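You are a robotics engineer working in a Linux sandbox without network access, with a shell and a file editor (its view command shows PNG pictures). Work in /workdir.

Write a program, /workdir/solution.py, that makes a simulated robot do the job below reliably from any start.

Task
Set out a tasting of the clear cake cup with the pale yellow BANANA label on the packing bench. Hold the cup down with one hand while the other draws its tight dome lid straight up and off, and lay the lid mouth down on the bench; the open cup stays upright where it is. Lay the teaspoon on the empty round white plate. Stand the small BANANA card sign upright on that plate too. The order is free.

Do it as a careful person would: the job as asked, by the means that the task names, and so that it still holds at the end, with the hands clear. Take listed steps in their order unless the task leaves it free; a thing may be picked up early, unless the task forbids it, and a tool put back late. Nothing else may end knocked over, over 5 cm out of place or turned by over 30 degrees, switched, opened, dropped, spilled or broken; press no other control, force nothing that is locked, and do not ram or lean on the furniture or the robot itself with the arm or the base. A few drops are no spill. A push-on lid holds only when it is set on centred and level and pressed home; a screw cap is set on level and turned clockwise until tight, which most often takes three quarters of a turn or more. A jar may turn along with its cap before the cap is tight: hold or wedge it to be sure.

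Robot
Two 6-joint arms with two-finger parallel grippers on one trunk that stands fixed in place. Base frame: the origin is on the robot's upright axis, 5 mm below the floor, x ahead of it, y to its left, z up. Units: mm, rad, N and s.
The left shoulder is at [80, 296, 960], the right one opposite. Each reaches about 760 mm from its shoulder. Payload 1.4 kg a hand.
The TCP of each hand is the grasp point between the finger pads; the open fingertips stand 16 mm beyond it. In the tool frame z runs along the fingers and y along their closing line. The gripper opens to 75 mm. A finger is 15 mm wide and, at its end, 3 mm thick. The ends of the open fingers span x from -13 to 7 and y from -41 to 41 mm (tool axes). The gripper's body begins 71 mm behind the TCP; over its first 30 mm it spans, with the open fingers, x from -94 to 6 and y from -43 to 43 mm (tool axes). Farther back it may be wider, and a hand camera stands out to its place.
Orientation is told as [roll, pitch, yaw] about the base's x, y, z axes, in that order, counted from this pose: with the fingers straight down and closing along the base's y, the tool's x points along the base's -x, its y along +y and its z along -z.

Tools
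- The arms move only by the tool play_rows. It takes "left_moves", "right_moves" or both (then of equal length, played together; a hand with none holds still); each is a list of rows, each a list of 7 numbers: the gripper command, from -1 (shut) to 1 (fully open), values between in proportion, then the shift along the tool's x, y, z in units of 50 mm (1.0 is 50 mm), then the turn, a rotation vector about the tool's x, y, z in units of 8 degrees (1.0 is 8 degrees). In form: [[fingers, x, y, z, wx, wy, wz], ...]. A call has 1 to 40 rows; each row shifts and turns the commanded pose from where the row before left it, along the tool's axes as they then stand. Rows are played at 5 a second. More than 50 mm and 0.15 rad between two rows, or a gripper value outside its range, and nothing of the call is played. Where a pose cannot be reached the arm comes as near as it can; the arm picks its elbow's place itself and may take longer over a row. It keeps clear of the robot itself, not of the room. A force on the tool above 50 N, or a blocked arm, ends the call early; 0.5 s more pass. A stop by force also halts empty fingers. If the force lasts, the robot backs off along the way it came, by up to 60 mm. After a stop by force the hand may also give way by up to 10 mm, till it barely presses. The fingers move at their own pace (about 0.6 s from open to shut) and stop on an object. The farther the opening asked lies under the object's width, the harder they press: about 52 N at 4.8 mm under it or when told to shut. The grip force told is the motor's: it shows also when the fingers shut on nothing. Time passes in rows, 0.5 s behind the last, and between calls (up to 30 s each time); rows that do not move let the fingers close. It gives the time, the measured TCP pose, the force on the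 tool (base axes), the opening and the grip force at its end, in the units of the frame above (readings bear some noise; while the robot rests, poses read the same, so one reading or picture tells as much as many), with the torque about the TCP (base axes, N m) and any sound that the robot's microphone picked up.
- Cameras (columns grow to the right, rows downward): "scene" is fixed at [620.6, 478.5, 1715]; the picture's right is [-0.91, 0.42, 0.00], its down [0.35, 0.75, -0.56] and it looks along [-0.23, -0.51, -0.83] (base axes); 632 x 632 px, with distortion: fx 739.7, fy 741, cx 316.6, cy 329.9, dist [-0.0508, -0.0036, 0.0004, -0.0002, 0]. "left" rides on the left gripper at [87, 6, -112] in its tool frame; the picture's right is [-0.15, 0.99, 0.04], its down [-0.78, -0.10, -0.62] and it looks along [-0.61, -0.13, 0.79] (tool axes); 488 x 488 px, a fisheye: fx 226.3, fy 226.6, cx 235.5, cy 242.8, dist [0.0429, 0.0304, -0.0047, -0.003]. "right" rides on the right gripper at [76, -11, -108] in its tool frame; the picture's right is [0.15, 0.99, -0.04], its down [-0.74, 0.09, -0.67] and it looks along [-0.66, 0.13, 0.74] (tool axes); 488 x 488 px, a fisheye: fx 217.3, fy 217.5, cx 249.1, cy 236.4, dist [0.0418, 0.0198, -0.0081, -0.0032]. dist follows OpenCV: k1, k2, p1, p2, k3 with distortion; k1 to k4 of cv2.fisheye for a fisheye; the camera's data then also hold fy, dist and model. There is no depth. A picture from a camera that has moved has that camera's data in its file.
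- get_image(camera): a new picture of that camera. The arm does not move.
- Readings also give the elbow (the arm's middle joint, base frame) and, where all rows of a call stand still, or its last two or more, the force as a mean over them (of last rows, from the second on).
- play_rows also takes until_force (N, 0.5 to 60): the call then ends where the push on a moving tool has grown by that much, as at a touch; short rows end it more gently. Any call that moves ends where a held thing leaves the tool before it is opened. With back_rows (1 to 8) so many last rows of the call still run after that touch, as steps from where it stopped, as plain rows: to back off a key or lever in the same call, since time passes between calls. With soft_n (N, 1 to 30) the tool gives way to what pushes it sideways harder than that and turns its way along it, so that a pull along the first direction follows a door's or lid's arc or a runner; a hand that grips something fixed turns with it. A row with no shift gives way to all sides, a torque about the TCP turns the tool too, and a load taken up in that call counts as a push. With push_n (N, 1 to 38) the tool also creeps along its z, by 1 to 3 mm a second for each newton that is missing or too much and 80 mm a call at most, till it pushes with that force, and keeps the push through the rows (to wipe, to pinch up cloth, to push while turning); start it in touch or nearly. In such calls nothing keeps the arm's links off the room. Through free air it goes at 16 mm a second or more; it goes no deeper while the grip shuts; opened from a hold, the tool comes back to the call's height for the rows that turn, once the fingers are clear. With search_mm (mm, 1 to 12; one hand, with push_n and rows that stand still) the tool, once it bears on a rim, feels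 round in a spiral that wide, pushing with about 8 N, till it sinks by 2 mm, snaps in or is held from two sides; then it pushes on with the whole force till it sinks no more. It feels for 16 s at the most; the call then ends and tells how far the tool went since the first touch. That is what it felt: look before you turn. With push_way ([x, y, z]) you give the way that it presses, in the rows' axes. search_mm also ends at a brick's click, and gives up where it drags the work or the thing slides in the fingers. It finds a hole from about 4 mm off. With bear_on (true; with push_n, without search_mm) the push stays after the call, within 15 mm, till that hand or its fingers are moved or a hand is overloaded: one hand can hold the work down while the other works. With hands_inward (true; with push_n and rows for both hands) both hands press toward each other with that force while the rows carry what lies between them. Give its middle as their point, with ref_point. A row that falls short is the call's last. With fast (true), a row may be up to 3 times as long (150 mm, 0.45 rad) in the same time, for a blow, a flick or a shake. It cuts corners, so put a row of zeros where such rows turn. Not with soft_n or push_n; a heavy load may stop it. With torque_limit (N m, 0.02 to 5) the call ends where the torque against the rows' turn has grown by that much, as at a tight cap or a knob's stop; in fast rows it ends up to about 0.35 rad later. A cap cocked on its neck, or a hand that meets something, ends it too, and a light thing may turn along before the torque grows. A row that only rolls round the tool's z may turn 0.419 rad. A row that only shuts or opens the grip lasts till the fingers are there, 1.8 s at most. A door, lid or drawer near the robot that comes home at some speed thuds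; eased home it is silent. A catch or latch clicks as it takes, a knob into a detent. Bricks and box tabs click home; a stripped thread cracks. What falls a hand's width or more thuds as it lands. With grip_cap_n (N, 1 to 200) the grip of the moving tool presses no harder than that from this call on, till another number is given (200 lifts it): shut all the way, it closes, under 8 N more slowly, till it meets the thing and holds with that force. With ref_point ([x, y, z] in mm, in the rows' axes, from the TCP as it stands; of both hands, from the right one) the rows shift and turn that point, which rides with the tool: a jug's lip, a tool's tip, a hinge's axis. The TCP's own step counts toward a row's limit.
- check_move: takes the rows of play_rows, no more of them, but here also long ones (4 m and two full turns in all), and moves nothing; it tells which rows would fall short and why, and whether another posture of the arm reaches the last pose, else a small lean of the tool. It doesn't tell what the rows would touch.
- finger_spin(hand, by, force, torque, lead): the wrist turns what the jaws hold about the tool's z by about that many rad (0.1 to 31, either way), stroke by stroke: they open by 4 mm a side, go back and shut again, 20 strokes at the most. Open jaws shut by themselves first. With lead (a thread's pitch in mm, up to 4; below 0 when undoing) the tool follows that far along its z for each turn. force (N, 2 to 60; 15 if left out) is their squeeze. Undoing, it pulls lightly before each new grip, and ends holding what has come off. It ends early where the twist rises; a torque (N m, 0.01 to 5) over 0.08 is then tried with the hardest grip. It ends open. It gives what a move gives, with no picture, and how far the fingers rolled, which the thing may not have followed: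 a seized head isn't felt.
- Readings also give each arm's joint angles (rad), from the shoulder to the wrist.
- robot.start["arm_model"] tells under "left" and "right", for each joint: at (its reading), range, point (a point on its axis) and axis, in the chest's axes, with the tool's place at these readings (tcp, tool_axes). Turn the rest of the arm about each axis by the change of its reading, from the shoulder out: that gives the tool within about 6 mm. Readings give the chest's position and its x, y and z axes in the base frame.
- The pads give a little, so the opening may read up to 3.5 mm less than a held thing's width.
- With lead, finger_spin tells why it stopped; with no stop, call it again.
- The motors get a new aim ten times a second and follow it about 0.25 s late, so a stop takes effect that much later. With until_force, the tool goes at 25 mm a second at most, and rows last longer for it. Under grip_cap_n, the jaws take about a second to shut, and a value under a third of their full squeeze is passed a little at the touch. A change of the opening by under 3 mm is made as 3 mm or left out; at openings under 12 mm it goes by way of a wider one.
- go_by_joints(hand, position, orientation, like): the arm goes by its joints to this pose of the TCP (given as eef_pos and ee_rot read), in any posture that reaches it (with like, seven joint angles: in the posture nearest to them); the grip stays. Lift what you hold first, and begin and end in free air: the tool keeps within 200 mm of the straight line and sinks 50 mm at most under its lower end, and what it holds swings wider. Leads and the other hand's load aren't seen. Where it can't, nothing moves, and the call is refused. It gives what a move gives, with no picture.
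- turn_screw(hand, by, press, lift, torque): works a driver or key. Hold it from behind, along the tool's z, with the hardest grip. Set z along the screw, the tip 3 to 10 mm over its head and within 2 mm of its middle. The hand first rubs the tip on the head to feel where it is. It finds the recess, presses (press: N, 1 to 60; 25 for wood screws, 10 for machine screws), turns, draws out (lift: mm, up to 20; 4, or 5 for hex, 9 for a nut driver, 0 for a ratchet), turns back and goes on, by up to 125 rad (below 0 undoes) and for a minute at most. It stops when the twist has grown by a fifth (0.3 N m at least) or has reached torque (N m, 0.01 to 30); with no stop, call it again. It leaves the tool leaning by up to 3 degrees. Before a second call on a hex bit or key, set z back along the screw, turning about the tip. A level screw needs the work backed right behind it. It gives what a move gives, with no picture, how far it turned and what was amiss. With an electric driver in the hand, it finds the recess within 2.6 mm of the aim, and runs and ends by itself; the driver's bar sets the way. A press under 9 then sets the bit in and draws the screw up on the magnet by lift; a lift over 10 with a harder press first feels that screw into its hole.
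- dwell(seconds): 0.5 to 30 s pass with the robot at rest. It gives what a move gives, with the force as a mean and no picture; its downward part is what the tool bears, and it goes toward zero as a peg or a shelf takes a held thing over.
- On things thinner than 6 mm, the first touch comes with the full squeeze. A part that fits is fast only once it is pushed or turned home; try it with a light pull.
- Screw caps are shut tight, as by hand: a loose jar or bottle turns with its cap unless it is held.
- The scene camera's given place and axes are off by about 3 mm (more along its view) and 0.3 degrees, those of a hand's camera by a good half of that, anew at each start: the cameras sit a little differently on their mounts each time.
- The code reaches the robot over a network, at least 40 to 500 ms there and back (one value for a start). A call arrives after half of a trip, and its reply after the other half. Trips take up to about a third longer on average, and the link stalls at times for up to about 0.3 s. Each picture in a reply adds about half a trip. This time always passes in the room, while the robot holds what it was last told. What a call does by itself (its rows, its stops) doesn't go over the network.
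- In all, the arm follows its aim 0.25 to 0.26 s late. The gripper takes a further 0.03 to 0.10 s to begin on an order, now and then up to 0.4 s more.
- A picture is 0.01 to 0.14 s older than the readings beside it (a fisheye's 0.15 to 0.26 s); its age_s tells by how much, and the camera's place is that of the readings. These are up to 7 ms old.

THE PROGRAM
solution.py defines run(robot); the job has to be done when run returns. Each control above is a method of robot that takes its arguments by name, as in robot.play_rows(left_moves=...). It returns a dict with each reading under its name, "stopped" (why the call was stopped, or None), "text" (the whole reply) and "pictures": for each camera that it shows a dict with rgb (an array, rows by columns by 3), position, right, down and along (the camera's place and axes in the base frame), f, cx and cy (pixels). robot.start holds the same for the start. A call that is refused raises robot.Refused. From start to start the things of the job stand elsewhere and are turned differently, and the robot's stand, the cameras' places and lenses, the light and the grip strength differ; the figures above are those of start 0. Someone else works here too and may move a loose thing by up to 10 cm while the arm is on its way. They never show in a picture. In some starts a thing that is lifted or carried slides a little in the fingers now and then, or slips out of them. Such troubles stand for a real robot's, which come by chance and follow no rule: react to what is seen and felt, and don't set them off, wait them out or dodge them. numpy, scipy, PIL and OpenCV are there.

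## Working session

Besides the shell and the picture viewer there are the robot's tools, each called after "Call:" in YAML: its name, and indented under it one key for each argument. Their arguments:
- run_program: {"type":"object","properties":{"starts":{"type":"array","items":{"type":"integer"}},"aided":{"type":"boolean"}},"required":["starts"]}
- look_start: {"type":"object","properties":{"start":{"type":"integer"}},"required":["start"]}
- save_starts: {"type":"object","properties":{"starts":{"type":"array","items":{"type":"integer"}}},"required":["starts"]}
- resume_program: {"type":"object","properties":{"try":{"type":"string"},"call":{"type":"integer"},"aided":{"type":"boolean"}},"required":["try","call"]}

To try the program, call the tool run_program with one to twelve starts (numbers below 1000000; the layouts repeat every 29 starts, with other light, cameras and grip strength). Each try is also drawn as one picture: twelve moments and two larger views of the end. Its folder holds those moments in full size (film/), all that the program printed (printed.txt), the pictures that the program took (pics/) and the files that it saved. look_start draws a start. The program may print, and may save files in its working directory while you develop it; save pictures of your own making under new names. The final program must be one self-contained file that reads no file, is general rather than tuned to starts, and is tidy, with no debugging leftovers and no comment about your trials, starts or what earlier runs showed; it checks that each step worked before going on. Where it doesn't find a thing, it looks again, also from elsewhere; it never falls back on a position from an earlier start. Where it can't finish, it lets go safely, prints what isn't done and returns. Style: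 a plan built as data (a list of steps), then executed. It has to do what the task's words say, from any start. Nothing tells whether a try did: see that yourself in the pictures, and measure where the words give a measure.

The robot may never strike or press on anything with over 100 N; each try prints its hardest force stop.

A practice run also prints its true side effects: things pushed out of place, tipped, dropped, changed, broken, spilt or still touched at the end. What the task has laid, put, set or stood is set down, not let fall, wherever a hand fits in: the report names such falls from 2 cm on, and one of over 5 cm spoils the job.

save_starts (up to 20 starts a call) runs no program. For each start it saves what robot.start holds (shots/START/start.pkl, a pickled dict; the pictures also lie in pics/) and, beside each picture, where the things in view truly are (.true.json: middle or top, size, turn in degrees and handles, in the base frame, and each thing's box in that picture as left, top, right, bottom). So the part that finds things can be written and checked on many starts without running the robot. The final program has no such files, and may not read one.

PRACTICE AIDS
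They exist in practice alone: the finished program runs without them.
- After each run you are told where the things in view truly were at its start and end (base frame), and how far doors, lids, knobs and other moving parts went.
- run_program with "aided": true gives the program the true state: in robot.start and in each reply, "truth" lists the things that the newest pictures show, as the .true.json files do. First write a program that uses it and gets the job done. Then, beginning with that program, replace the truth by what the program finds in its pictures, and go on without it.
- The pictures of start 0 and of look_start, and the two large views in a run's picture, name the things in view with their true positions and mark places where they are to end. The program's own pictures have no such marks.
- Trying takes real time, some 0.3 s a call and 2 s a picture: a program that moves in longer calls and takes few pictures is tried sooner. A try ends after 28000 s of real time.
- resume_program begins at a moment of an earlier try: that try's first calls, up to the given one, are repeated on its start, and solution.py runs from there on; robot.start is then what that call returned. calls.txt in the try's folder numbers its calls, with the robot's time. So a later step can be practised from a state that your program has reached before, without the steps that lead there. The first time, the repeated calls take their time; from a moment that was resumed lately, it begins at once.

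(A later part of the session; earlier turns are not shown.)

View /workdir/dev/z.png

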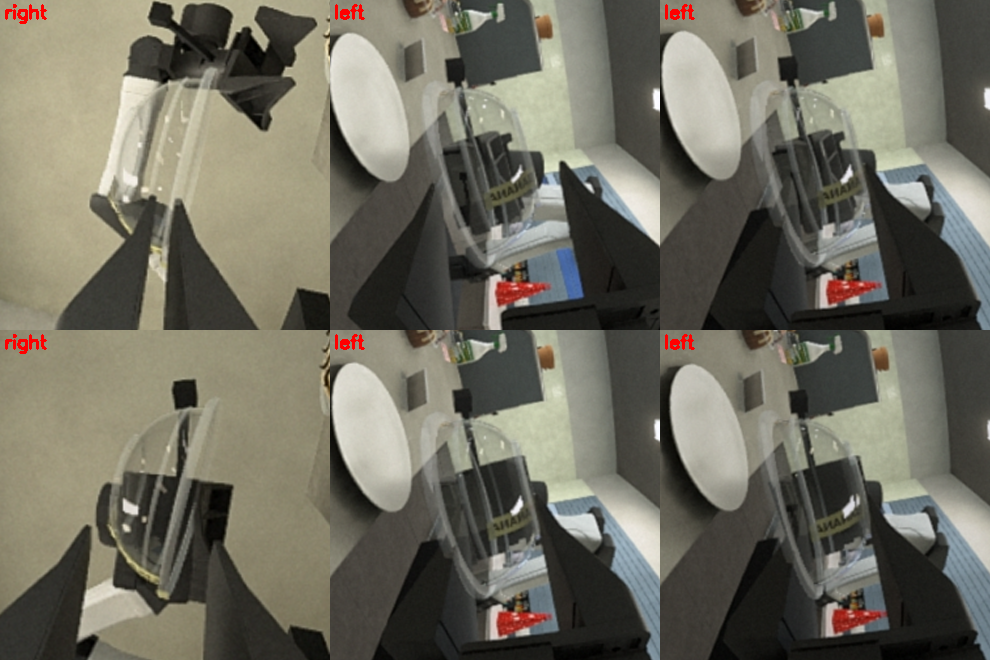

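```bash
cd /workdir && ls && wc -l src/* dev/*.py && cat src/00_head.py src/10_geometry.py
```

```text
__pycache__
dev
pics
runs
shots
solution.py
src
start0
     8 src/00_head.py
   189 src/10_geometry.py
    78 src/20_camera.py
   118 src/30_fit.py
   147 src/35_shapes.py
    92 src/40_find.py
   127 src/50_arms.py
    56 src/60_bench.py
    66 src/70_transfer.py
    54 src/75_handle.py
   173 src/80_lid.py
     7 dev/a1.py
    13 dev/a2.py
    15 dev/a3.py
    12 dev/a4.py
    13 dev/a5.py
    31 dev/a6.py
    17 dev/a7.py
    15 dev/a8.py
    18 dev/b1.py
    53 dev/c1.py
    21 dev/c2.py
     8 dev/c3.py
    47 dev/dbg.py
    24 dev/e1.py
    21 dev/e2.py
    23 dev/e3.py
    28 dev/e4.py
    38 dev/e5.py
    22 dev/e6.py
    44 dev/e7.py
     9 dev/f0.py
    27 dev/f1.py
    12 dev/f2.py
    52 dev/f3.py
    17 dev/g1.py
    19 dev/g2.py
    10 dev/g3.py
    22 dev/g4.py
    26 dev/g5.py
    26 dev/g6.py
     4 dev/g7.py
    38 dev/g8.py
    11 dev/h1.py
    22 dev/h2.py
    23 dev/h3.py
     3 dev/h4.py
    26 dev/h5.py
    17 dev/h6.py
    16 dev/h7.py
    15 dev/h8.py
    21 dev/h9.py
   106 dev/lib0.py
    10 dev/mont.py
     8 dev/pics.py
    13 dev/show.py
    25 dev/sol.py
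    17 dev/trk.py
     7 dev/truth.py
   106 dev/vis0.py
  2286 total
"""Set out a tasting: spoon onto the plate, lid off the banana cake cup, sign onto the plate."""
from collections import namedtuple
from dataclasses import dataclass
from typing import Callable

import cv2
import numpy as np
from scipy.spatial.transform import Rotation


# ---------------------------------------------------------------- geometry

UP = np.array([0.0, 0.0, 1.0])


def norm(v):
    return np.linalg.norm(v, axis=-1)


def unit(v):
    return np.asarray(v, float) / (norm(v)[..., None] + 1e-12)


def heading(degrees):
    a = np.radians(degrees)
    return np.stack([np.cos(a), np.sin(a), np.zeros_like(a)], -1)


def azimuth(v):
    return np.degrees(np.arctan2(v[..., 1], v[..., 0]))


def wrap(degrees):
    return (degrees + 180) % 360 - 180


def turn(axis, degrees):
    """Rotation matrices about the axis 'x', 'y' or 'z'."""
    a = np.radians(degrees)
    i, j, k = {'x': (0, 1, 2), 'y': (1, 2, 0), 'z': (2, 0, 1)}[axis]
    m = np.zeros(np.shape(a) + (3, 3))
    m[..., i, i] = 1
    m[..., j, j] = m[..., k, k] = np.cos(a)
    m[..., k, j] = np.sin(a)
    m[..., j, k] = -np.sin(a)
    return m


def from_rotvec(v):
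    return Rotation.from_rotvec(v).as_matrix()


def to_rotvec(m):
    return Rotation.from_matrix(m).as_rotvec()


def vector(x, y, z):
    return np.stack(np.broadcast_arrays(x, y, z), -1).astype(float)


def combinations(*values):
    return [g.ravel() for g in np.meshgrid(*values, indexing='ij')]


class Pose:
    """A rigid placement, or an array of them: position p and axes R (in columns)."""

    def __init__(self, p=(0, 0, 0), R=np.eye(3)):
        shape = np.broadcast_shapes(np.shape(p)[:-1], np.shape(R)[:-2])
        self.p = np.broadcast_to(p, shape + (3,)).astype(float)
        self.R = np.broadcast_to(R, shape + (3, 3)).astype(float)

    def __matmul__(self, other):
        return Pose(self.p + (self.R @ other.p[..., None])[..., 0], self.R @ other.R)

    def __getitem__(self, index):
        return Pose(self.p[index], self.R[index])

    def inverse(self):
        back = np.swapaxes(self.R, -1, -2)
        return Pose(-(back @ self.p[..., None])[..., 0], back)

    def place(self, points):
        """Points given in this pose's axes, told in the outer frame."""
        if np.ndim(points) == 1:
            return self.p + self.R @ np.asarray(points, float)
        return self.p[..., None, :] + points @ np.swapaxes(self.R, -1, -2)

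    def shifted(self, v):
        return Pose(self.p + v, self.R)

    def raised(self, mm):
        return self.shifted(UP * mm)

    def toward(self, other, share):
        swing = to_rotvec(self.R.T @ other.R)
        return Pose(self.p + share * (other.p - self.p), self.R @ from_rotvec(share * swing))

    def gap(self, other):
        """Distance (mm) and angle (degrees) to another pose."""
        return norm(other.p - self.p), np.degrees(norm(to_rotvec(self.R.T @ other.R)))

    @property
    def yaw(self):
        return azimuth(self.R[..., 0])

    @property
    def tilt(self):
        return np.degrees(np.arccos(np.clip(self.R[..., 2, 2], -1, 1)))


def upright(p, yaw=0.0):
    return Pose(p, turn('z', yaw))


# ---------------------------------------------------------------- the arms' kinematics

SHOULDER = {'left': np.array([60.0, 300.0, 960.0]), 'right': np.array([60.0, -300.0, 960.0])}
SHOULDER_OUT, UPPER_ARM, FOREARM, WRIST_LINK = 20.0, 264.0, 252.2, 73.9
FOREARM_KINK = 13.76
WRIST_TO_TCP = np.array([44.0, 0.0, 166.3])
LEVEL_AHEAD = np.array([[0.0, 0.0, 1.0], [0.0, 1.0, 0.0], [-1.0, 0.0, 0.0]])
# Joints, in degrees and alike for both arms: swing, shoulder, elbow bend, wrist pitch, yaw, roll.
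JOINT_MIN = np.array([-120.0, -60.0, 8.0, -87.0, -86.0, -117.0])
JOINT_MAX = np.array([120.0, 117.0, 155.0, 87.0, 86.0, 117.0])
JOINT_STIFFNESS = np.array([80.0, 80.0, 80.0, 12.0, 12.0, 12.0]) * 1e3  # N mm / rad


def pointing(toward, down, roll=0.0):
    """Tool axes with the fingers toward an azimuth and below level; roll 0 has the camera underneath."""
    return turn('z', toward) @ turn('y', down) @ turn('x', roll) @ LEVEL_AHEAD


def tool_pose(side, joints):
    swing, shoulder, bend, pitch, yaw, roll = np.moveaxis(np.asarray(joints, float), -1, 0)
    slopes = shoulder - 90, shoulder - 90 + bend, shoulder - 90 + bend + FOREARM_KINK + pitch
    links = list(zip((UPPER_ARM, FOREARM, WRIST_LINK), np.radians(slopes)))
    out = SHOULDER_OUT + sum(length * np.cos(a) for length, a in links)
    drop = sum(length * np.sin(a) for length, a in links)
    axes = turn('y', slopes[2]) @ turn('z', yaw) @ turn('x', roll) @ LEVEL_AHEAD
    return upright(SHOULDER[side], swing) @ Pose(vector(out, 0, -drop), axes) @ Pose(WRIST_TO_TCP)


def joints_for(side, pose):
    """Joint angles for tool poses; beyond the arm's length the elbow's bend comes out negative."""
    wrist = pose.p - pose.R @ WRIST_TO_TCP - SHOULDER[side]
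    swing = azimuth(wrist)
    m = turn('z', -swing) @ pose.R @ LEVEL_AHEAD.T
    slope = np.arctan2(-m[..., 2, 0], m[..., 0, 0])
    yaw = np.arcsin(np.clip(m[..., 1, 0], -1, 1))
    roll = np.arctan2(-m[..., 1, 2], m[..., 1, 1])
    out = norm(wrist[..., :2]) - SHOULDER_OUT - WRIST_LINK * np.cos(slope)
    rise = wrist[..., 2] + WRIST_LINK * np.sin(slope)
    span = np.hypot(out, rise)
    bend = np.arccos(np.clip((span ** 2 - UPPER_ARM ** 2 - FOREARM ** 2) / (2 * UPPER_ARM * FOREARM), -1, 1))
    upper = -np.arctan2(rise, out) - np.arctan2(FOREARM * np.sin(bend), UPPER_ARM + FOREARM * np.cos(bend))
    upper, bend, slope, yaw, roll = np.degrees([upper, bend, slope, yaw, roll])
    beyond = np.maximum(span - UPPER_ARM - FOREARM, 0)
    return np.stack([swing, upper + 90, bend - beyond, slope - upper - bend - FOREARM_KINK, yaw, roll], -1)


def slack(side, pose):
    """Degrees to spare at the tightest joint; negative where the pose is out of reach."""
    joints = joints_for(side, pose)
    return np.minimum(joints - JOINT_MIN, JOINT_MAX - joints).min(-1)


def within_limits(joints):
    straight = max(JOINT_MIN[2] - max(joints[2], 0), 0)
    return np.clip(joints - straight * np.array([0, 0.5, 0, 0.5, 0, 0]), JOINT_MIN, JOINT_MAX)


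def jacobian(side, joints):
    """The TCP's shift (mm) and turn (rad) for a radian of each joint, in columns."""
    here, nudged = tool_pose(side, joints), tool_pose(side, joints + np.degrees(1e-4) * np.eye(6))
    return np.c_[nudged.p - here.p, to_rotvec(nudged.R @ here.R.T)].T / 1e-4


def deflection(side, joints, force, moment):
    """How far (degrees) the soft joints must be commanded past their place to exert this at the TCP."""
    return np.degrees(np.r_[force, moment] @ jacobian(side, joints) / JOINT_STIFFNESS)


def hand_parts(opening):
    """Points on the two fingers, the gripper's body, the wrist and the camera, in tool axes."""
    sections = (16, -13, 3), (-2, -25, 11), (-20, -42, 19), (-38, -85, 27), (-55, -88, 28)
    finger = np.array([(x, opening / 2 + y, z) for z, back, thickness in sections
                       for x in np.linspace(back, 7, 2 + (7 - back) // 25) for y in (0, thickness)])
    body = vector(*combinations((-94, -44, 6), (-43, 0, 43), (-71, -101)))
    around, back = combinations(np.arange(0, 360, 45), (-135, -175))
    wrist = vector(-44, 0, back) + 33 * heading(around)
    camera = vector(*combinations((70, 98), (-20, 20), (-126, -102)))
    return [finger, finger * (1, -1, 1), body, wrist, camera]


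def hand_points(opening):
    return np.concatenate(hand_parts(opening))
```

```bash
cd /workdir && cat src/20_camera.py src/30_fit.py src/35_shapes.py
```

```text
# ---------------------------------------------------------------- pictures

def blur(image, sigma):
    return cv2.GaussianBlur(image.astype(np.float32), (0, 0), sigma)


def disc(radius):
    size = 2 * int(round(radius)) + 1
    return cv2.getStructuringElement(cv2.MORPH_ELLIPSE, (size, size))


def sample(image, pixels):
    shape = pixels.shape[:-1]
    at = pixels.astype(np.float32).reshape(-1, shape[-1], 2)
    values = cv2.remap(image, at[..., 0], at[..., 1], cv2.INTER_LINEAR, borderMode=cv2.BORDER_REPLICATE)
    return values.reshape(shape + image.shape[2:])


def picture_layers(rgb):
    colours = np.log(blur(rgb, 0.7) + 12)
    light, (red, green, blue) = colours.mean(-1), cv2.split(colours)
    background = np.log(cv2.medianBlur(rgb, 53).astype(np.float32) + 12)
    unlike = np.tanh((np.abs(colours - background).mean(-1) / 0.3) ** 2)
    busy = np.tanh((cv2.morphologyEx(blur(light, 0.6), cv2.MORPH_GRADIENT, disc(1)) / 0.25) ** 2)
    return {'light': light, 'green': green, 'blue': blue, 'warm': red - blue, 'yellow': 2 * green - 1.5 * blue,
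            'lemon': 3.5 * green - 2.5 * red - blue, 'unlike': cv2.morphologyEx(unlike, cv2.MORPH_CLOSE, disc(3)),
            'busy': cv2.erode(cv2.dilate(busy, disc(4)), disc(5))}


class View:
    """One picture, its camera's geometry, and the layers in which things are sought."""

    def __init__(self, picture):
        self.rgb = np.ascontiguousarray(picture['rgb'], np.uint8)
        axes = np.array([picture['right'], picture['down'], picture['along']]).T
        self.camera = Pose(picture['position'], Rotation.from_matrix(axes).as_matrix())
        self.focal = np.array([picture['f'], picture.get('fy', picture['f'])])
        self.centre = np.array([picture['cx'], picture['cy']])
        self.lens = np.array(picture.get('dist', np.zeros(5)))
        self.fisheye = picture.get('model') == 'fisheye'
        self.layers = picture_layers(self.rgb)
        self.unhidden = np.zeros(self.rgb.shape[:2], np.float32)
        self.unhidden[3:-3, 3:-3] = 1
        if self.fisheye:
            self.unhidden *= cv2.erode((blur(self.rgb.max(-1), 1) > 9).astype(np.uint8), disc(5))

    def pixels(self, points):
        seen = (points - self.camera.p) @ self.camera.R
        k = self.lens
        if self.fisheye:
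            radius = norm(seen[..., :2]) + 1e-9
            angle = np.arctan2(radius, seen[..., 2])
            stretch = np.polyval([k[3], k[2], k[1], k[0], 1], np.minimum(angle ** 2, 1.9))
            flat = seen[..., :2] * (angle * stretch / radius)[..., None]
        else:
            flat = seen[..., :2] / np.maximum(seen[..., 2:], 1)
            square = np.minimum(np.sum(flat ** 2, -1, keepdims=True), 1.5)
            skew = np.array([k[3], k[2]])
            flat = flat * (np.polyval([k[4], k[1], k[0], 1], square) + 2 * (flat @ skew)[..., None]) + square * skew
        return flat * self.focal + self.centre

    def cells(self, points):
        cells = np.clip(self.pixels(points).round(), 0, np.array(self.unhidden.shape[::-1]) - 1).astype(int)
        return cells[..., 1], cells[..., 0]

    def at(self, image, points):
        return image[self.cells(points)]

    def outline(self, points):
        return cv2.convexHull(np.clip(self.pixels(points), -3000, 3000).round().astype(np.int32))

    def hide(self, points, margin=3):
        """Marks the part of the picture that a convex body covers."""
        hull = self.outline(points)
        cv2.fillConvexPoly(self.unhidden, hull, 0)
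        cv2.polylines(self.unhidden, [hull], True, 0, 2 * margin + 1)


# ---------------------------------------------------------------- fitting a shape's edges to a picture

# An edge shows in one layer as a 'step' (lighter inside), a 'border' (lighter on either side) or a 'ridge'.
Edge = namedtuple('Edge', 'points tangents layer kind contrast weight')
# Quality is the share of the shape's edges that the picture bears out beyond chance; parts tells it for each edge.
Sighting = namedtuple('Sighting', 'pose quality parts')


def lathe(*profile):
    return np.concatenate([radius * heading(np.arange(0, 360, 5)) + UP * z for radius, z in profile])


def along(line, step):
    """Evenly spaced points on a polyline, and its tangents there."""
    lengths = np.r_[0, np.cumsum(norm(np.diff(line, axis=0)))]
    marks = np.arange(step / 2, lengths[-1], step) + np.array([[-step / 3], [0], [step / 3]])
    before, points, after = np.stack([np.interp(marks, lengths, axis) for axis in np.transpose(line)], -1)
    return points, unit(after - before)


def around(loop, step):
    return along(np.r_[loop, loop[:1]], step)


def flattened(points, eye):
    ahead = unit(UP * 30 - eye)
    across = unit(np.cross((0.01, 0.02, 1), ahead))
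    seen = (points - eye) @ np.c_[across, np.cross(ahead, across), ahead]
    return (1000 * seen[:, :2] / np.maximum(seen[:, 2:], 1)).astype(np.float32)


def silhouette(solid, eye, step):
    return around(solid[cv2.convexHull(flattened(solid, eye), returnPoints=False)[:, 0]], step)


def beside(solid, eye, points, tangents):
    """The part of an edge that lies outside a convex solid's silhouette."""
    hull = cv2.convexHull(flattened(solid, eye))
    keep = np.array([cv2.pointPolygonTest(hull, spot.tolist(), True) < -8 for spot in flattened(points, eye)])
    return points[keep], tangents[keep]


def edge_peaks(view, edge, pixels, normals, span):
    """How well the picture shows this kind of edge along each normal, in half pixels up to `span` either way."""
    lines = pixels[:, None] + np.arange(-span - 3, span + 3.1, 0.5)[:, None] * normals[:, None]
    sideways = (normals[:, ::-1] * (-1, 1))[:, None]
    values = np.mean([sample(view.layers[edge.layer], lines + k * sideways) for k in (-1.3, 0, 1.3)], 0)
    if edge.kind == 'ridge':
        signal = values[:, 5:-5] - np.maximum(values[:, :-10], values[:, 10:])
    else:
        signal = values[:, 3:-7] - values[:, 7:-3]
    signal = (np.abs(signal) if edge.kind == 'border' else signal) / edge.contrast
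    middle = signal[:, 1:-1]
    peaks = (middle >= signal[:, :-2]) & (middle > signal[:, 2:]) & (middle > 0)
    return peaks * middle ** 2 / (1 + middle ** 2) * sample(view.unhidden, lines[:, 6:-6])


def widened(peaks, width):
    wide = peaks.copy()
    for k in range(1, min(int(2.5 * width) + 1, peaks.shape[1])):
        fade = np.exp(-0.5 * (k / width) ** 2)
        np.maximum(wide[:, k:], peaks[:, :-k] * fade, out=wide[:, k:])
        np.maximum(wide[:, :-k], peaks[:, k:] * fade, out=wide[:, :-k])
    wide[:, [0, -1]] = 0
    return wide


def pixel_spread(slopes, covariance):
    return np.median(np.sqrt(np.sum(slopes @ covariance * slopes, 1)))


def best_change(peaks, weights, slopes, covariance, penalty):
    """Cross-entropy search for the small change of pose that lays the most edge points on peaks."""
    dice = np.random.default_rng(0)
    mean, (count, length) = np.zeros(6), peaks.shape
    for _ in range(14):
        table = widened(peaks, max(1.4, 0.7 * pixel_spread(slopes, covariance)))
        trials = mean + dice.standard_normal((500, 6)) @ np.linalg.cholesky(covariance).T
        trials[0] = mean
        columns = 2 * trials @ slopes.T + (length - 1) / 2
        support = sample(table, np.stack(np.broadcast_arrays(columns, np.arange(count)), -1))
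        best = trials[np.argsort(penalty(trials) - support @ weights)[:50]]
        scatter = best - (0.6 * best.mean(0) + 0.4 * mean)
        mean, covariance = best.mean(0), scatter.T @ scatter / len(best) + 0.05 * covariance
    return mean, support[0] - table[:, [1, 2, -3, -2]].mean(1)


def fit(view, shape, pose, shift=7.0, lean=2.0, spin=6.0):
    """Refines a pose, known to about so many mm and degrees, on the edges that `shape(eye)` predicts."""
    sway = np.r_[np.cross(np.eye(3), pose.p - view.camera.p).T, np.eye(3)] * (0.04 if view.fisheye else 0.005)
    prior = np.diag(np.r_[shift, shift, min(shift, 7), np.radians([lean, lean, spin])] ** 2) + sway @ sway.T
    stiffness, total = np.linalg.inv(prior), np.zeros(6)

    def penalty(changes):
        return 0.5 * np.sum((changes + total) @ stiffness * (changes + total), 1)

    for narrowing in (1, 0.3, 0.12):
        edges = shape(pose.inverse().place(view.camera.p))
        owner = np.repeat(np.arange(len(edges)), [len(edge.points) for edge in edges])
        points = pose.place(np.concatenate([edge.points for edge in edges]))
        tangents = np.concatenate([edge.tangents for edge in edges]) @ pose.R.T
        pixels = view.pixels(points)
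        normals = unit(view.pixels(points + 0.1 * tangents) - pixels)[:, ::-1] * (1, -1)
        drift = np.sum((view.pixels(points + 0.1 * np.eye(3)[:, None]) - pixels) * normals, -1).T / 0.1
        slopes = np.c_[drift, np.cross(points - pose.p, drift)]
        span = int(np.clip(2.5 * narrowing * pixel_spread(slopes, prior), 8, 60))
        peaks = np.concatenate([edge_peaks(view, edges[k], pixels[owner == k], normals[owner == k], span)
                                for k in np.unique(owner)]).astype(np.float32)
        weights = np.array([edge.weight for edge in edges])[owner]
        change, support = best_change(peaks, weights, slopes, prior * narrowing ** 2, penalty)
        pose = Pose(pose.p + change[:3], from_rotvec(change[3:]) @ pose.R)
        total += change
    shown = sample(view.unhidden, pixels)
    quality = support @ weights / max(shown @ weights, 0.5 * weights.sum())
    parts = np.bincount(owner, support, len(edges)) / np.maximum(np.bincount(owner, shown, len(edges)), 6)
    return Sighting(pose, quality, parts)


# ---------------------------------------------------------------- the things' shapes, with their origins underneath

# The cup's x points to the label. The lid's shape is told in the cup's axes.
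CUP_HEIGHT, FLANGE_HEIGHT, CAKE_TOP, LID_TOP, LID_RADIUS = 56.0, 58.5, 64.0, 93.0, 55.5
CUP_WALL = lathe((44.5, 0), (46.5, 2), (49.8, 56))
FLANGE = lathe((54, 54.8), (54, 58.8), (53, 59.8))
CAKE = lathe((37.6, 4), (39.8, 12), (40, 35), (37.5, 50), (30.6, 60), (22, 64))
LABEL = vector((17, 27, 36, 43.5, 48, 50.7), -1.3, (94.8, 94.8, 88, 80, 71, 63))
MIRROR = np.array([1, -1, 1])

PLATE_RADIUS, PLATE_HEIGHT, PLATE_FLOOR = 100.0, 20.0, 9.0
PLATE_RIM = lathe((PLATE_RADIUS, PLATE_HEIGHT - 1))

# The spoon's x points to its bowl.
SPOON_BOWL = lathe((1, 9.5), (0.97, 7.5), (0.8, 3.5), (0.4, 0.5)) * (22.5, 14.2, 1) + (47, 0, 0)
SPOON_SIDE = vector((22, 10, -10, -40, -62, -70), (1.5, 1.5, 2.3, 3.4, 4, 2), (10.2, 12.5, 9.2, 3.5, 3, 3))
SPOON_HANDLE = np.r_[SPOON_SIDE * MIRROR, SPOON_SIDE[::-1]]
SPOON_OUTLINE = np.r_[SPOON_HANDLE, heading(np.arange(160, -161, -20)) * (22.5, 14.2, 0) + (47, 0, 9)]

# The sign's card runs along its x and leans back, toward its y, over the foot.
SIGN_LEAN = 15.5
SIGN_CARD = vector((-43.5, -43.5, 43.5, 43.5), (-13, 0, 0, -13), (3, 49, 49, 3))
SIGN_FOOT = vector((-43.5, -43.5, 43.5, 43.5), (-13, 14.5, 14.5, -13), 3)


def lid_edges(eye):
    return [Edge(*around(lathe((28, 92.4)), 4), 'blue', 'ridge', 0.04, 0.6),
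            Edge(*silhouette(FLANGE, eye, 4), 'blue', 'step', 0.05, 1.0)]


def cup_edges(eye):
    return lid_edges(eye) + [Edge(*beside(FLANGE, eye, *silhouette(CUP_WALL, eye, 4)), 'blue', 'step', 0.05, 1.0),
                             Edge(*silhouette(CAKE, eye, 4), 'warm', 'step', 0.15, 0.6)]


def plate_edges(eye):
    return [Edge(*silhouette(PLATE_RIM, eye, 5), 'light', 'step', 0.1, 1.0)]


def spoon_edges(eye):
    outline = np.concatenate([silhouette(SPOON_BOWL, eye, 2.2), beside(SPOON_BOWL, eye, *along(SPOON_HANDLE, 3.5))], 1)
    return [Edge(*outline, 'unlike', 'step', 0.25, 0.5), Edge(*outline, 'busy', 'step', 0.25, 0.6),
            Edge(*outline, 'light', 'border', 0.15, 0.4)]


def sign_edges(eye):
    edges = []
    for a, b, weight in zip(SIGN_CARD, SIGN_CARD[1:], (0.7, 1.0, 0.7)):
        points, tangents = along(np.array([a, b]), 3)
        half = 1.9 * unit(np.cross(b - a, eye - a))
        edges.append(Edge(np.r_[points + half, points - half], np.r_[-tangents, tangents], 'blue', 'step', 0.06, weight))
    return edges + [Edge(*along(SIGN_CARD[[0, 3]], 3), 'blue', 'border', 0.06, 0.7),
                    Edge(*beside(SIGN_CARD, eye, *along(SIGN_FOOT, 3)), 'blue', 'border', 0.04, 0.7)]


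def surroundings(view, layer, pose):
    return np.median(view.at(view.layers[layer], pose.place(lathe((60, 0), (80, 0)))))


def stands_out(view, layer, pose, points, percentile=50):
    """How much more of a layer these points of a thing show than its surroundings."""
    return np.percentile(view.at(view.layers[layer], pose.place(points)), percentile) - surroundings(view, layer, pose)


def ramp(value, low, high):
    return np.clip((value - low) / (high - low), 0, 1)


def label_scores(view, pose, turns):
    """For each further turn of the lid: how much the label's place looks like a light, lemon strip."""
    middle, tangents = along(LABEL, 1.5)
    poses = pose @ upright((0, 0, 0), turns)
    sight = unit(poses.inverse().place(view.camera.p)[:, None] - middle)
    facing = np.abs(np.sum(np.cross(tangents, (0, 1, 0)) * sight, -1)) + 0.1

    def strips(layer, *offsets):
        values = [sample(view.layers[layer], view.pixels(poses.place(middle + (0, y, 0)))) for y in offsets]
        return np.array(values) - surroundings(view, layer, pose)

    margins = strips('green', -5.5, 5.5).min(0)
    contrast = np.clip(margins - strips('green', -9.5, 9.5).mean(0), -0.15, 0.15)
    lemon = np.maximum(strips('lemon', -5, -2, 2, 5), 0).mean(0)
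    return np.average(np.maximum(margins, -0.15) + contrast + 2 * lemon, 1, facing)


def label_colours(view, pose):
    return ramp(label_scores(view, pose, np.arange(0, 360, 4)).max(), 0.05, 0.25)


def cup_colours(view, pose):
    return ramp(stands_out(view, 'warm', pose, lathe((15, 35), (30, 35)), 70), 0.1, 0.25) * label_colours(view, pose)


def plate_colours(view, pose):
    light = view.at(view.layers['light'], pose.place(np.array([lathe((80, 15)), lathe((130, 0))])))
    return ramp(np.median(light[0] - light[1]), 0.03, 0.12)


def spoon_colours(view, pose):
    bowl = lathe((0.2, 8), (0.5, 8), (0.8, 8)) * (22.5, 14.2, 1) + (47, 0, 0)
    dark, bright = stands_out(view, 'light', pose, bowl, (15, 95))
    colourless = ramp(stands_out(view, 'warm', pose, bowl, 70), 0.3, 0.15)
    return ramp(dark, -0.2, -0.5) * ramp(bright - dark, 0.15, 0.45) * colourless


def sign_colours(view, pose):
    """The card is yellow from the front and plain from behind, and its rim is light."""
    x, z = combinations(np.arange(-36, 37, 8), (8, 16, 24, 32))
    front = -turn('x', -SIGN_LEAN)[:, 1] @ unit(pose.inverse().place(view.camera.p) - SIGN_CARD.mean(0))
    yellow = stands_out(view, 'warm', pose, vector(x, (z - 49) * np.tan(np.radians(SIGN_LEAN)), z), 65)
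    face = ramp(yellow, 0.05, 0.2) if front > 0.15 else ramp(yellow, 0.25, 0.1) if front < 0 else 1
    return face * ramp(stands_out(view, 'light', pose, along(SIGN_CARD[1:3], 3)[0], 25), -0.9, -0.3)


@dataclass(eq=False)
class Thing:
    name: str
    shape: Callable  # the edges that it shows to an eye, given in its own axes
    colours: Callable  # how well the colours in a view bear out a pose, from 0 to 1
    solid: np.ndarray
    sketch: list  # a few edges that look alike from every side
    yaws: np.ndarray
    least_quality: float
    labelled: bool = False

    def fit(self, view, pose, shift):
        """A round thing's turn is told by its label, which shows well only from above."""
        seen = fit(view, self.shape, pose, shift, spin=6 if len(self.yaws) > 1 else 0.1)
        if self.labelled and seen.pose.inverse().place(view.camera.p)[2] > 1.5 * LID_TOP:
            turns = np.arange(360)
            return seen._replace(pose=seen.pose @ upright((0, 0, 0), turns[np.argmax(label_scores(view, seen.pose, turns))]))
        return seen



CUP = Thing('banana cake cup', cup_edges, cup_colours, lathe((46, 0), (LID_RADIUS, 58), (46, 78), (28, LID_TOP)),
            [Edge(*around(lathe((54, 57))[::-1], 24), 'blue', 'step', 0.04, 1.0),
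             Edge(*around(lathe((39, 35))[::-1], 24), 'warm', 'step', 0.1, 1.5)], np.zeros(1), 0.2, labelled=True)
PLATE = Thing('plate', plate_edges, plate_colours, lathe((95, 0), (PLATE_RADIUS + 2, PLATE_HEIGHT)),
              [Edge(*around(PLATE_RIM[::-1], 16), 'light', 'step', 0.1, 1.0)], np.zeros(1), 0.45)
SPOON = Thing('teaspoon', spoon_edges, spoon_colours, SPOON_OUTLINE,
              [Edge(*around(SPOON_OUTLINE, 11), 'unlike', 'step', 0.2, 1.0)], np.arange(0, 360, 8), 0.2)
SIGN = Thing('sign', sign_edges, sign_colours, np.r_[SIGN_CARD, SIGN_FOOT],
             [Edge(*along(SIGN_CARD, 11), 'blue', 'ridge', 0.03, 1.0),
              Edge(*around(SIGN_CARD, 13), 'yellow', 'border', 0.04, 1.0)], np.arange(0, 360, 10), 0.2)
```

```bash
cd /workdir && cat src/40_find.py src/50_arms.py src/60_bench.py
```

```text
# ---------------------------------------------------------------- finding things in a picture

def grid(centre, reach_x, reach_y, step=6.0):
    x, y = combinations(np.arange(-reach_x, reach_x + 1, step), np.arange(-reach_y, reach_y + 1, step))
    return centre + vector(x, y, 0)


def bare_surface(view, places):
    """The pixels that show the light, even surface on which most of these places lie."""
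    light = blur(np.log(cv2.medianBlur(view.rgb, 5).mean(-1) + 12), 1)
    even = (cv2.morphologyEx(light, cv2.MORPH_GRADIENT, disc(2)) < 0.085) & (view.unhidden > 0)
    count, regions = cv2.connectedComponents(cv2.erode(even.astype(np.uint8), disc(2)), connectivity=4)
    hits = view.at(regions, places)
    sizes = np.bincount(hits, minlength=count) * (np.arange(count) > 0)
    shades = np.bincount(hits, view.at(light, places), count) / np.maximum(np.bincount(hits, minlength=count), 1)
    main = np.argmax(sizes * np.exp(shades))
    alike = (sizes > 0.1 * sizes[main]) & (np.abs(shades - shades[main]) < 0.25)
    return cv2.dilate(alike[regions].astype(np.float32), disc(3))


def edge_maps(view, edge, tolerance):
    """For 16 directions of its normal: how well this kind of edge shows near each pixel, beyond the clutter there."""
    column, row = np.meshgrid(*[np.arange(-8.0, 9.0)] * 2)
    maps = []
    for x, y, _ in heading(np.arange(16) * 22.5):
        across, lengthwise = x * column + y * row, x * row - y * column
        bells = [np.exp(-0.5 * ((across - offset) / 0.7) ** 2 - 0.5 * (lengthwise / 3) ** 2)
                 for offset in ((0, -3, 3) if edge.kind == 'ridge' else (-1.5, 1.5))]
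        inside, *outside = [cv2.filter2D(view.layers[edge.layer], -1, bell / bell.sum()) for bell in bells]
        signal = (inside - np.max(outside, 0)) / edge.contrast
        signal = (signal if edge.kind == 'border' else np.maximum(signal, 0)) ** 2
        maps.append(cv2.dilate(signal / (1 + signal) * view.unhidden, disc(tolerance)))
    return np.array(maps) - 0.5 * blur(np.mean(maps, 0), 2 * tolerance)


def likely_poses(view, thing, places, calm):
    """For each yaw, the few distinct places at which the thing's sketch suits the picture best, with scores."""
    scores = np.zeros((len(thing.yaws), len(places)))
    slopes = np.moveaxis(view.pixels(places + np.eye(3)[:, None]) - view.pixels(places), 0, 1)
    for edge in thing.sketch:
        maps = edge_maps(view, edge, 3)
        for score, axes in zip(scores, turn('z', thing.yaws)):
            direction = np.round(azimuth(edge.tangents @ axes.T @ slopes) / 22.5 - 4).astype(int) % 16
            row, column = view.cells(places[:, None] + edge.points @ axes.T)
            score += edge.weight * calm * maps[direction, row, column].sum(1)
    for score, yaw in zip(scores, thing.yaws):
        for _ in range(5):
            if score.max(initial=0) > 0:
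                place = places[np.argmax(score)]
                yield score.max(), upright(place, yaw)
                score[norm(places - place) < 40] = 0


def foreground(view, bare):
    """The pixels within the bare surface's bounds that show something else."""
    bounds = np.zeros(bare.shape, np.uint8)
    if bare.any():
        cv2.fillConvexPoly(bounds, cv2.convexHull(cv2.findNonZero(bare)), 1)
    light = blur(view.layers['light'], 0.8)
    lines = cv2.morphologyEx(light, cv2.MORPH_GRADIENT, disc(1)) > 0.06
    return np.argwhere(cv2.erode(bounds * view.unhidden, disc(3)) * (bare == 0) * lines)[:, ::-1]


def explained(view, thing, pose, clutter):
    """The share of the foreground in and near the thing's outline that lies within it."""
    corners = view.outline(pose.place(thing.solid))[:, 0]
    outward = unit(np.roll(corners, -1, 0) - corners)[:, ::-1] * (1, -1)
    clutter = clutter[np.all((clutter > corners.min(0) - 25) & (clutter < corners.max(0) + 25), 1)]
    outside = (clutter @ outward.T - np.sum(corners * outward, 1)).max(1)
    return (np.sum(outside < 4) + 20) / (np.sum(outside < 25) + 25)


def search(view, thing, places):
    """Sightings of a thing that may stand at any of these places, the best first."""
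    near = norm(places - view.camera.p) < 2.4 * view.focal[0]
    places = places[near & (view.at(view.unhidden, places + UP * 20) > 0)]
    bare = bare_surface(view, places)
    clutter, calm = np.zeros((0, 2)), np.ones(len(places))
    if thing is not PLATE:
        ring = view.cells(places[:, None] + lathe((75, 10))[::3])
        clutter, calm = foreground(view, bare), bare[ring].sum(1) / (view.unhidden[ring].sum(1) + 2)

    def trust(pose):
        return thing.colours(view, pose) * explained(view, thing, pose, clutter)

    guesses = sorted(likely_poses(view, thing, places[calm > 0.25], calm[calm > 0.25] ** 0.5),
                     key=lambda guess: -guess[0] * (trust(guess[1]) + 0.1))
    sightings = [thing.fit(view, pose, 4) for _, pose in guesses[:10]]
    sightings = [sighting._replace(quality=sighting.quality * trust(sighting.pose)) for sighting in sightings]
    return sorted(sightings, key=lambda sighting: -sighting.quality)


# ---------------------------------------------------------------- moving the arms

FULL_OPENING = 75.0
FULL_SQUEEZE = 200.0
ROWS_PER_CALL = 40
NO_LOAD = np.zeros((0, 3))


class Setback(Exception):
    """A step did not go as it should."""


class Body:
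    """The robot with its newest readings."""

    def __init__(self, robot):
        self.robot = robot
        self.readings = robot.start
        self.left, self.right = self.arms = Arm(self, 'left'), Arm(self, 'right')

    def play(self, paths, **options):
        """Plays equally long lists of commanded poses, one for each arm that moves."""
        moves = {f'{arm.side}_moves': arm.rows(path) for arm, path in paths.items()}
        try:
            self.readings = self.robot.play_rows(**moves, **options)
        except self.robot.Refused as refusal:
            raise Setback(f'a move was refused: {refusal}') from refusal
        stopped = self.readings['stopped']
        for arm, path in paths.items():
            fell_short = any(key.startswith(f'{arm.side} hand out of reach') for key in self.readings)
            arm.command = arm.pose if stopped or fell_short else path[-1]
        if stopped:
            raise Setback(f'a move was stopped: {stopped}')

    def view(self, camera):
        return View(self.robot.get_image(camera=camera)['pictures'][camera])


class Arm:
    def __init__(self, body, side):
        self.body, self.side = body, side
        self.command = self.pose
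        self.opening = self.width
        self.load = NO_LOAD

    def reading(self, name):
        return self.body.readings[f'{self.side}_{name}']

    @property
    def pose(self):
        axes = Rotation.from_euler('xyz', self.reading('ee_rot')).as_matrix() @ np.diag([-1, 1, -1])
        return Pose(self.reading('eef_pos'), axes)

    @property
    def width(self):
        return self.reading('width')

    def view(self):
        view = self.body.view(self.side)
        for part in hand_parts(self.width)[:3]:
            view.hide(self.pose.place(part))
        return view

    def rows(self, path):
        fingers = float(np.clip(2 * self.opening / FULL_OPENING - 1, -1, 1))
        steps = [before.inverse() @ after for before, after in zip([self.command] + path, path)]
        return [[fingers, *(step.p / 50).tolist(), *(np.degrees(to_rotvec(step.R)) / 8).tolist()] for step in steps]

    def follow(self, way, pace):
        """Moves the commanded pose through the given ones, by at most `pace` mm a row."""
        way = [self.command] + way
        gaps = np.array([a.gap(b) for a, b in zip(way, way[1:])])
        marks = np.r_[0, np.cumsum(np.maximum(gaps[:, 0] / pace, gaps[:, 1] / min(7.5, pace / 2)) + 1e-6)]
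        stops = np.interp(np.linspace(0, marks[-1], int(np.ceil(marks[-1])) + 1)[1:], marks, np.arange(len(way)))
        legs = np.minimum(stops.astype(int), len(way) - 2)
        path = [way[leg].toward(way[leg + 1], stop - leg) for leg, stop in zip(legs, stops)]
        for first in range(0, len(path), ROWS_PER_CALL):
            self.body.play({self: path[first:first + ROWS_PER_CALL]})

    def glide(self, target, pace=10.0):
        """Goes straight to a pose, allowing for the lag that the joints have now."""
        aim = Pose(self.command.p + target.p - self.pose.p, target.R @ self.pose.R.T @ self.command.R)
        self.follow([tool_pose(self.side, within_limits(joints_for(self.side, aim)))], pace)

    def reach(self, target, within=1.5, pace=10.0, nudges=8):
        """Goes to a pose and nudges the sticking joints till the readings show it there (mm and degrees)."""
        if max(self.pose.gap(target)) > 8:
            self.glide(target, pace)
        per_degree = np.radians([1, 1, 1, *np.degrees([1, 1, 1])])[:, None]
        for _ in range(nudges):
            if max(self.pose.gap(target)) < within:
                break
            joints = within_limits(joints_for(self.side, self.command))
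            slopes = jacobian(self.side, joints) * per_degree
            miss = np.r_[target.p - self.pose.p, np.degrees(to_rotvec(target.R @ self.pose.R.T))]
            nudge = np.linalg.solve(slopes.T @ slopes + 0.25 * np.eye(6), slopes.T @ miss)
            self.follow([tool_pose(self.side, within_limits(joints + 0.85 * nudge))], pace)

    def travel(self, target, floor, pace=35.0):
        """Swings to a pose by the joints, raised at the shoulder so that hand and load pass above `floor(points)`."""
        ends = [within_limits(joints_for(self.side, pose)) for pose in (self.command, target)]
        joints = np.linspace(*ends, 25)
        lifts = np.arange(40.0)[:, None] * np.array([0, -1, 0, 0, 0, 0])
        points = tool_pose(self.side, joints[:, None] + lifts).place(np.r_[hand_points(self.width), self.load])
        needed = np.argmax(np.all(points[..., 2] >= floor(points), -1), 1)
        arch = np.minimum(np.maximum.accumulate(needed), np.maximum.accumulate(needed[::-1])[::-1])
        joints = joints + lifts[arch]
        joints = np.r_[np.linspace(ends[0], joints[0], 6), joints, np.linspace(joints[-1], ends[1], 6)]
        self.follow([tool_pose(self.side, q) for q in joints], pace)

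    def touch_down(self, target):
        """Lowers the hand toward a pose, and a little beyond if need be, till it stops sinking."""
        heights = [self.pose.p[2]]
        while len(heights) < 18 and heights[-1] > target.p[2] - 25:
            drift = np.clip(0.4 * (target.p - self.pose.p), -1, 1)
            self.follow([self.command.shifted((drift[0], drift[1], -3.5))], 3.5)
            heights.append(self.pose.p[2])
            slack_taken_up = heights[0] - heights[-1] > 4 or len(heights) > 7
            if slack_taken_up and len(heights) > 2 and heights[-3] - heights[-1] < 2:
                return heights
        return heights

    def grip(self, opening, squeeze=FULL_SQUEEZE):
        self.opening = opening
        self.body.play({self: [self.command] * 2}, grip_cap_n=squeeze)


# ---------------------------------------------------------------- what is known of the bench

MAP_CORNER, MAP_SHAPE, CELL = np.array([200.0, -750.0]), (110, 225), 6.0
CLUTTER_HEIGHT = 110.0


def map_cells(points):
    cells = np.clip(((points[..., :2] - MAP_CORNER) / CELL).round(), 0, np.array(MAP_SHAPE) - 1).astype(np.int32)
    return cells[..., 0], cells[..., 1]


def footprint(points):
    hull = cv2.convexHull(np.stack(map_cells(points)[::-1], -1))
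    return cv2.fillConvexPoly(np.zeros(MAP_SHAPE, np.float32), hull, 1)


class Bench:
    """The height of the top, the poses of the things of the job, and maps of what is bare and what is cluttered."""

    def __init__(self):
        self.level = None
        self.poses = {}
        self.bare = np.zeros(MAP_SHAPE, np.float32)
        self.cluttered = np.zeros(MAP_SHAPE, np.float32)

    @property
    def places(self):
        x, y = np.indices(MAP_SHAPE) * CELL + MAP_CORNER[:, None, None]
        return vector(x, y, self.level)

    def skyline(self, margin, ignored=()):
        """A function that tells the height of whatever stands within `margin` of points, over the top."""
        heights = CLUTTER_HEIGHT * self.cluttered
        for thing, pose in self.poses.items():
            if thing not in ignored:
                solid = pose.place(thing.solid)
                heights = np.maximum(heights, footprint(solid) * (solid[:, 2].max() - self.level))
        heights = cv2.dilate(heights, disc(margin / CELL))
        return lambda points: heights[map_cells(points)]

    def high_road(self, points):
        return self.level + CLUTTER_HEIGHT

    def low_road(self, points):
        return self.level + 25 + self.skyline(25)(points)

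    def crowding(self, points, ignored=()):
        """A cost for each set of points that grows as they come near other things."""
        cost = 0
        for margin, weight in ((0, 80), (12, 40), (24, 15), (36, 5)):
            heights = self.skyline(margin, ignored)(points)
            depth = np.where(heights > 0, self.level + heights + margin / 2 - points[..., 2], 0)
            cost = cost + weight * ramp(depth.max(-1), 0, 10)
        return cost
```

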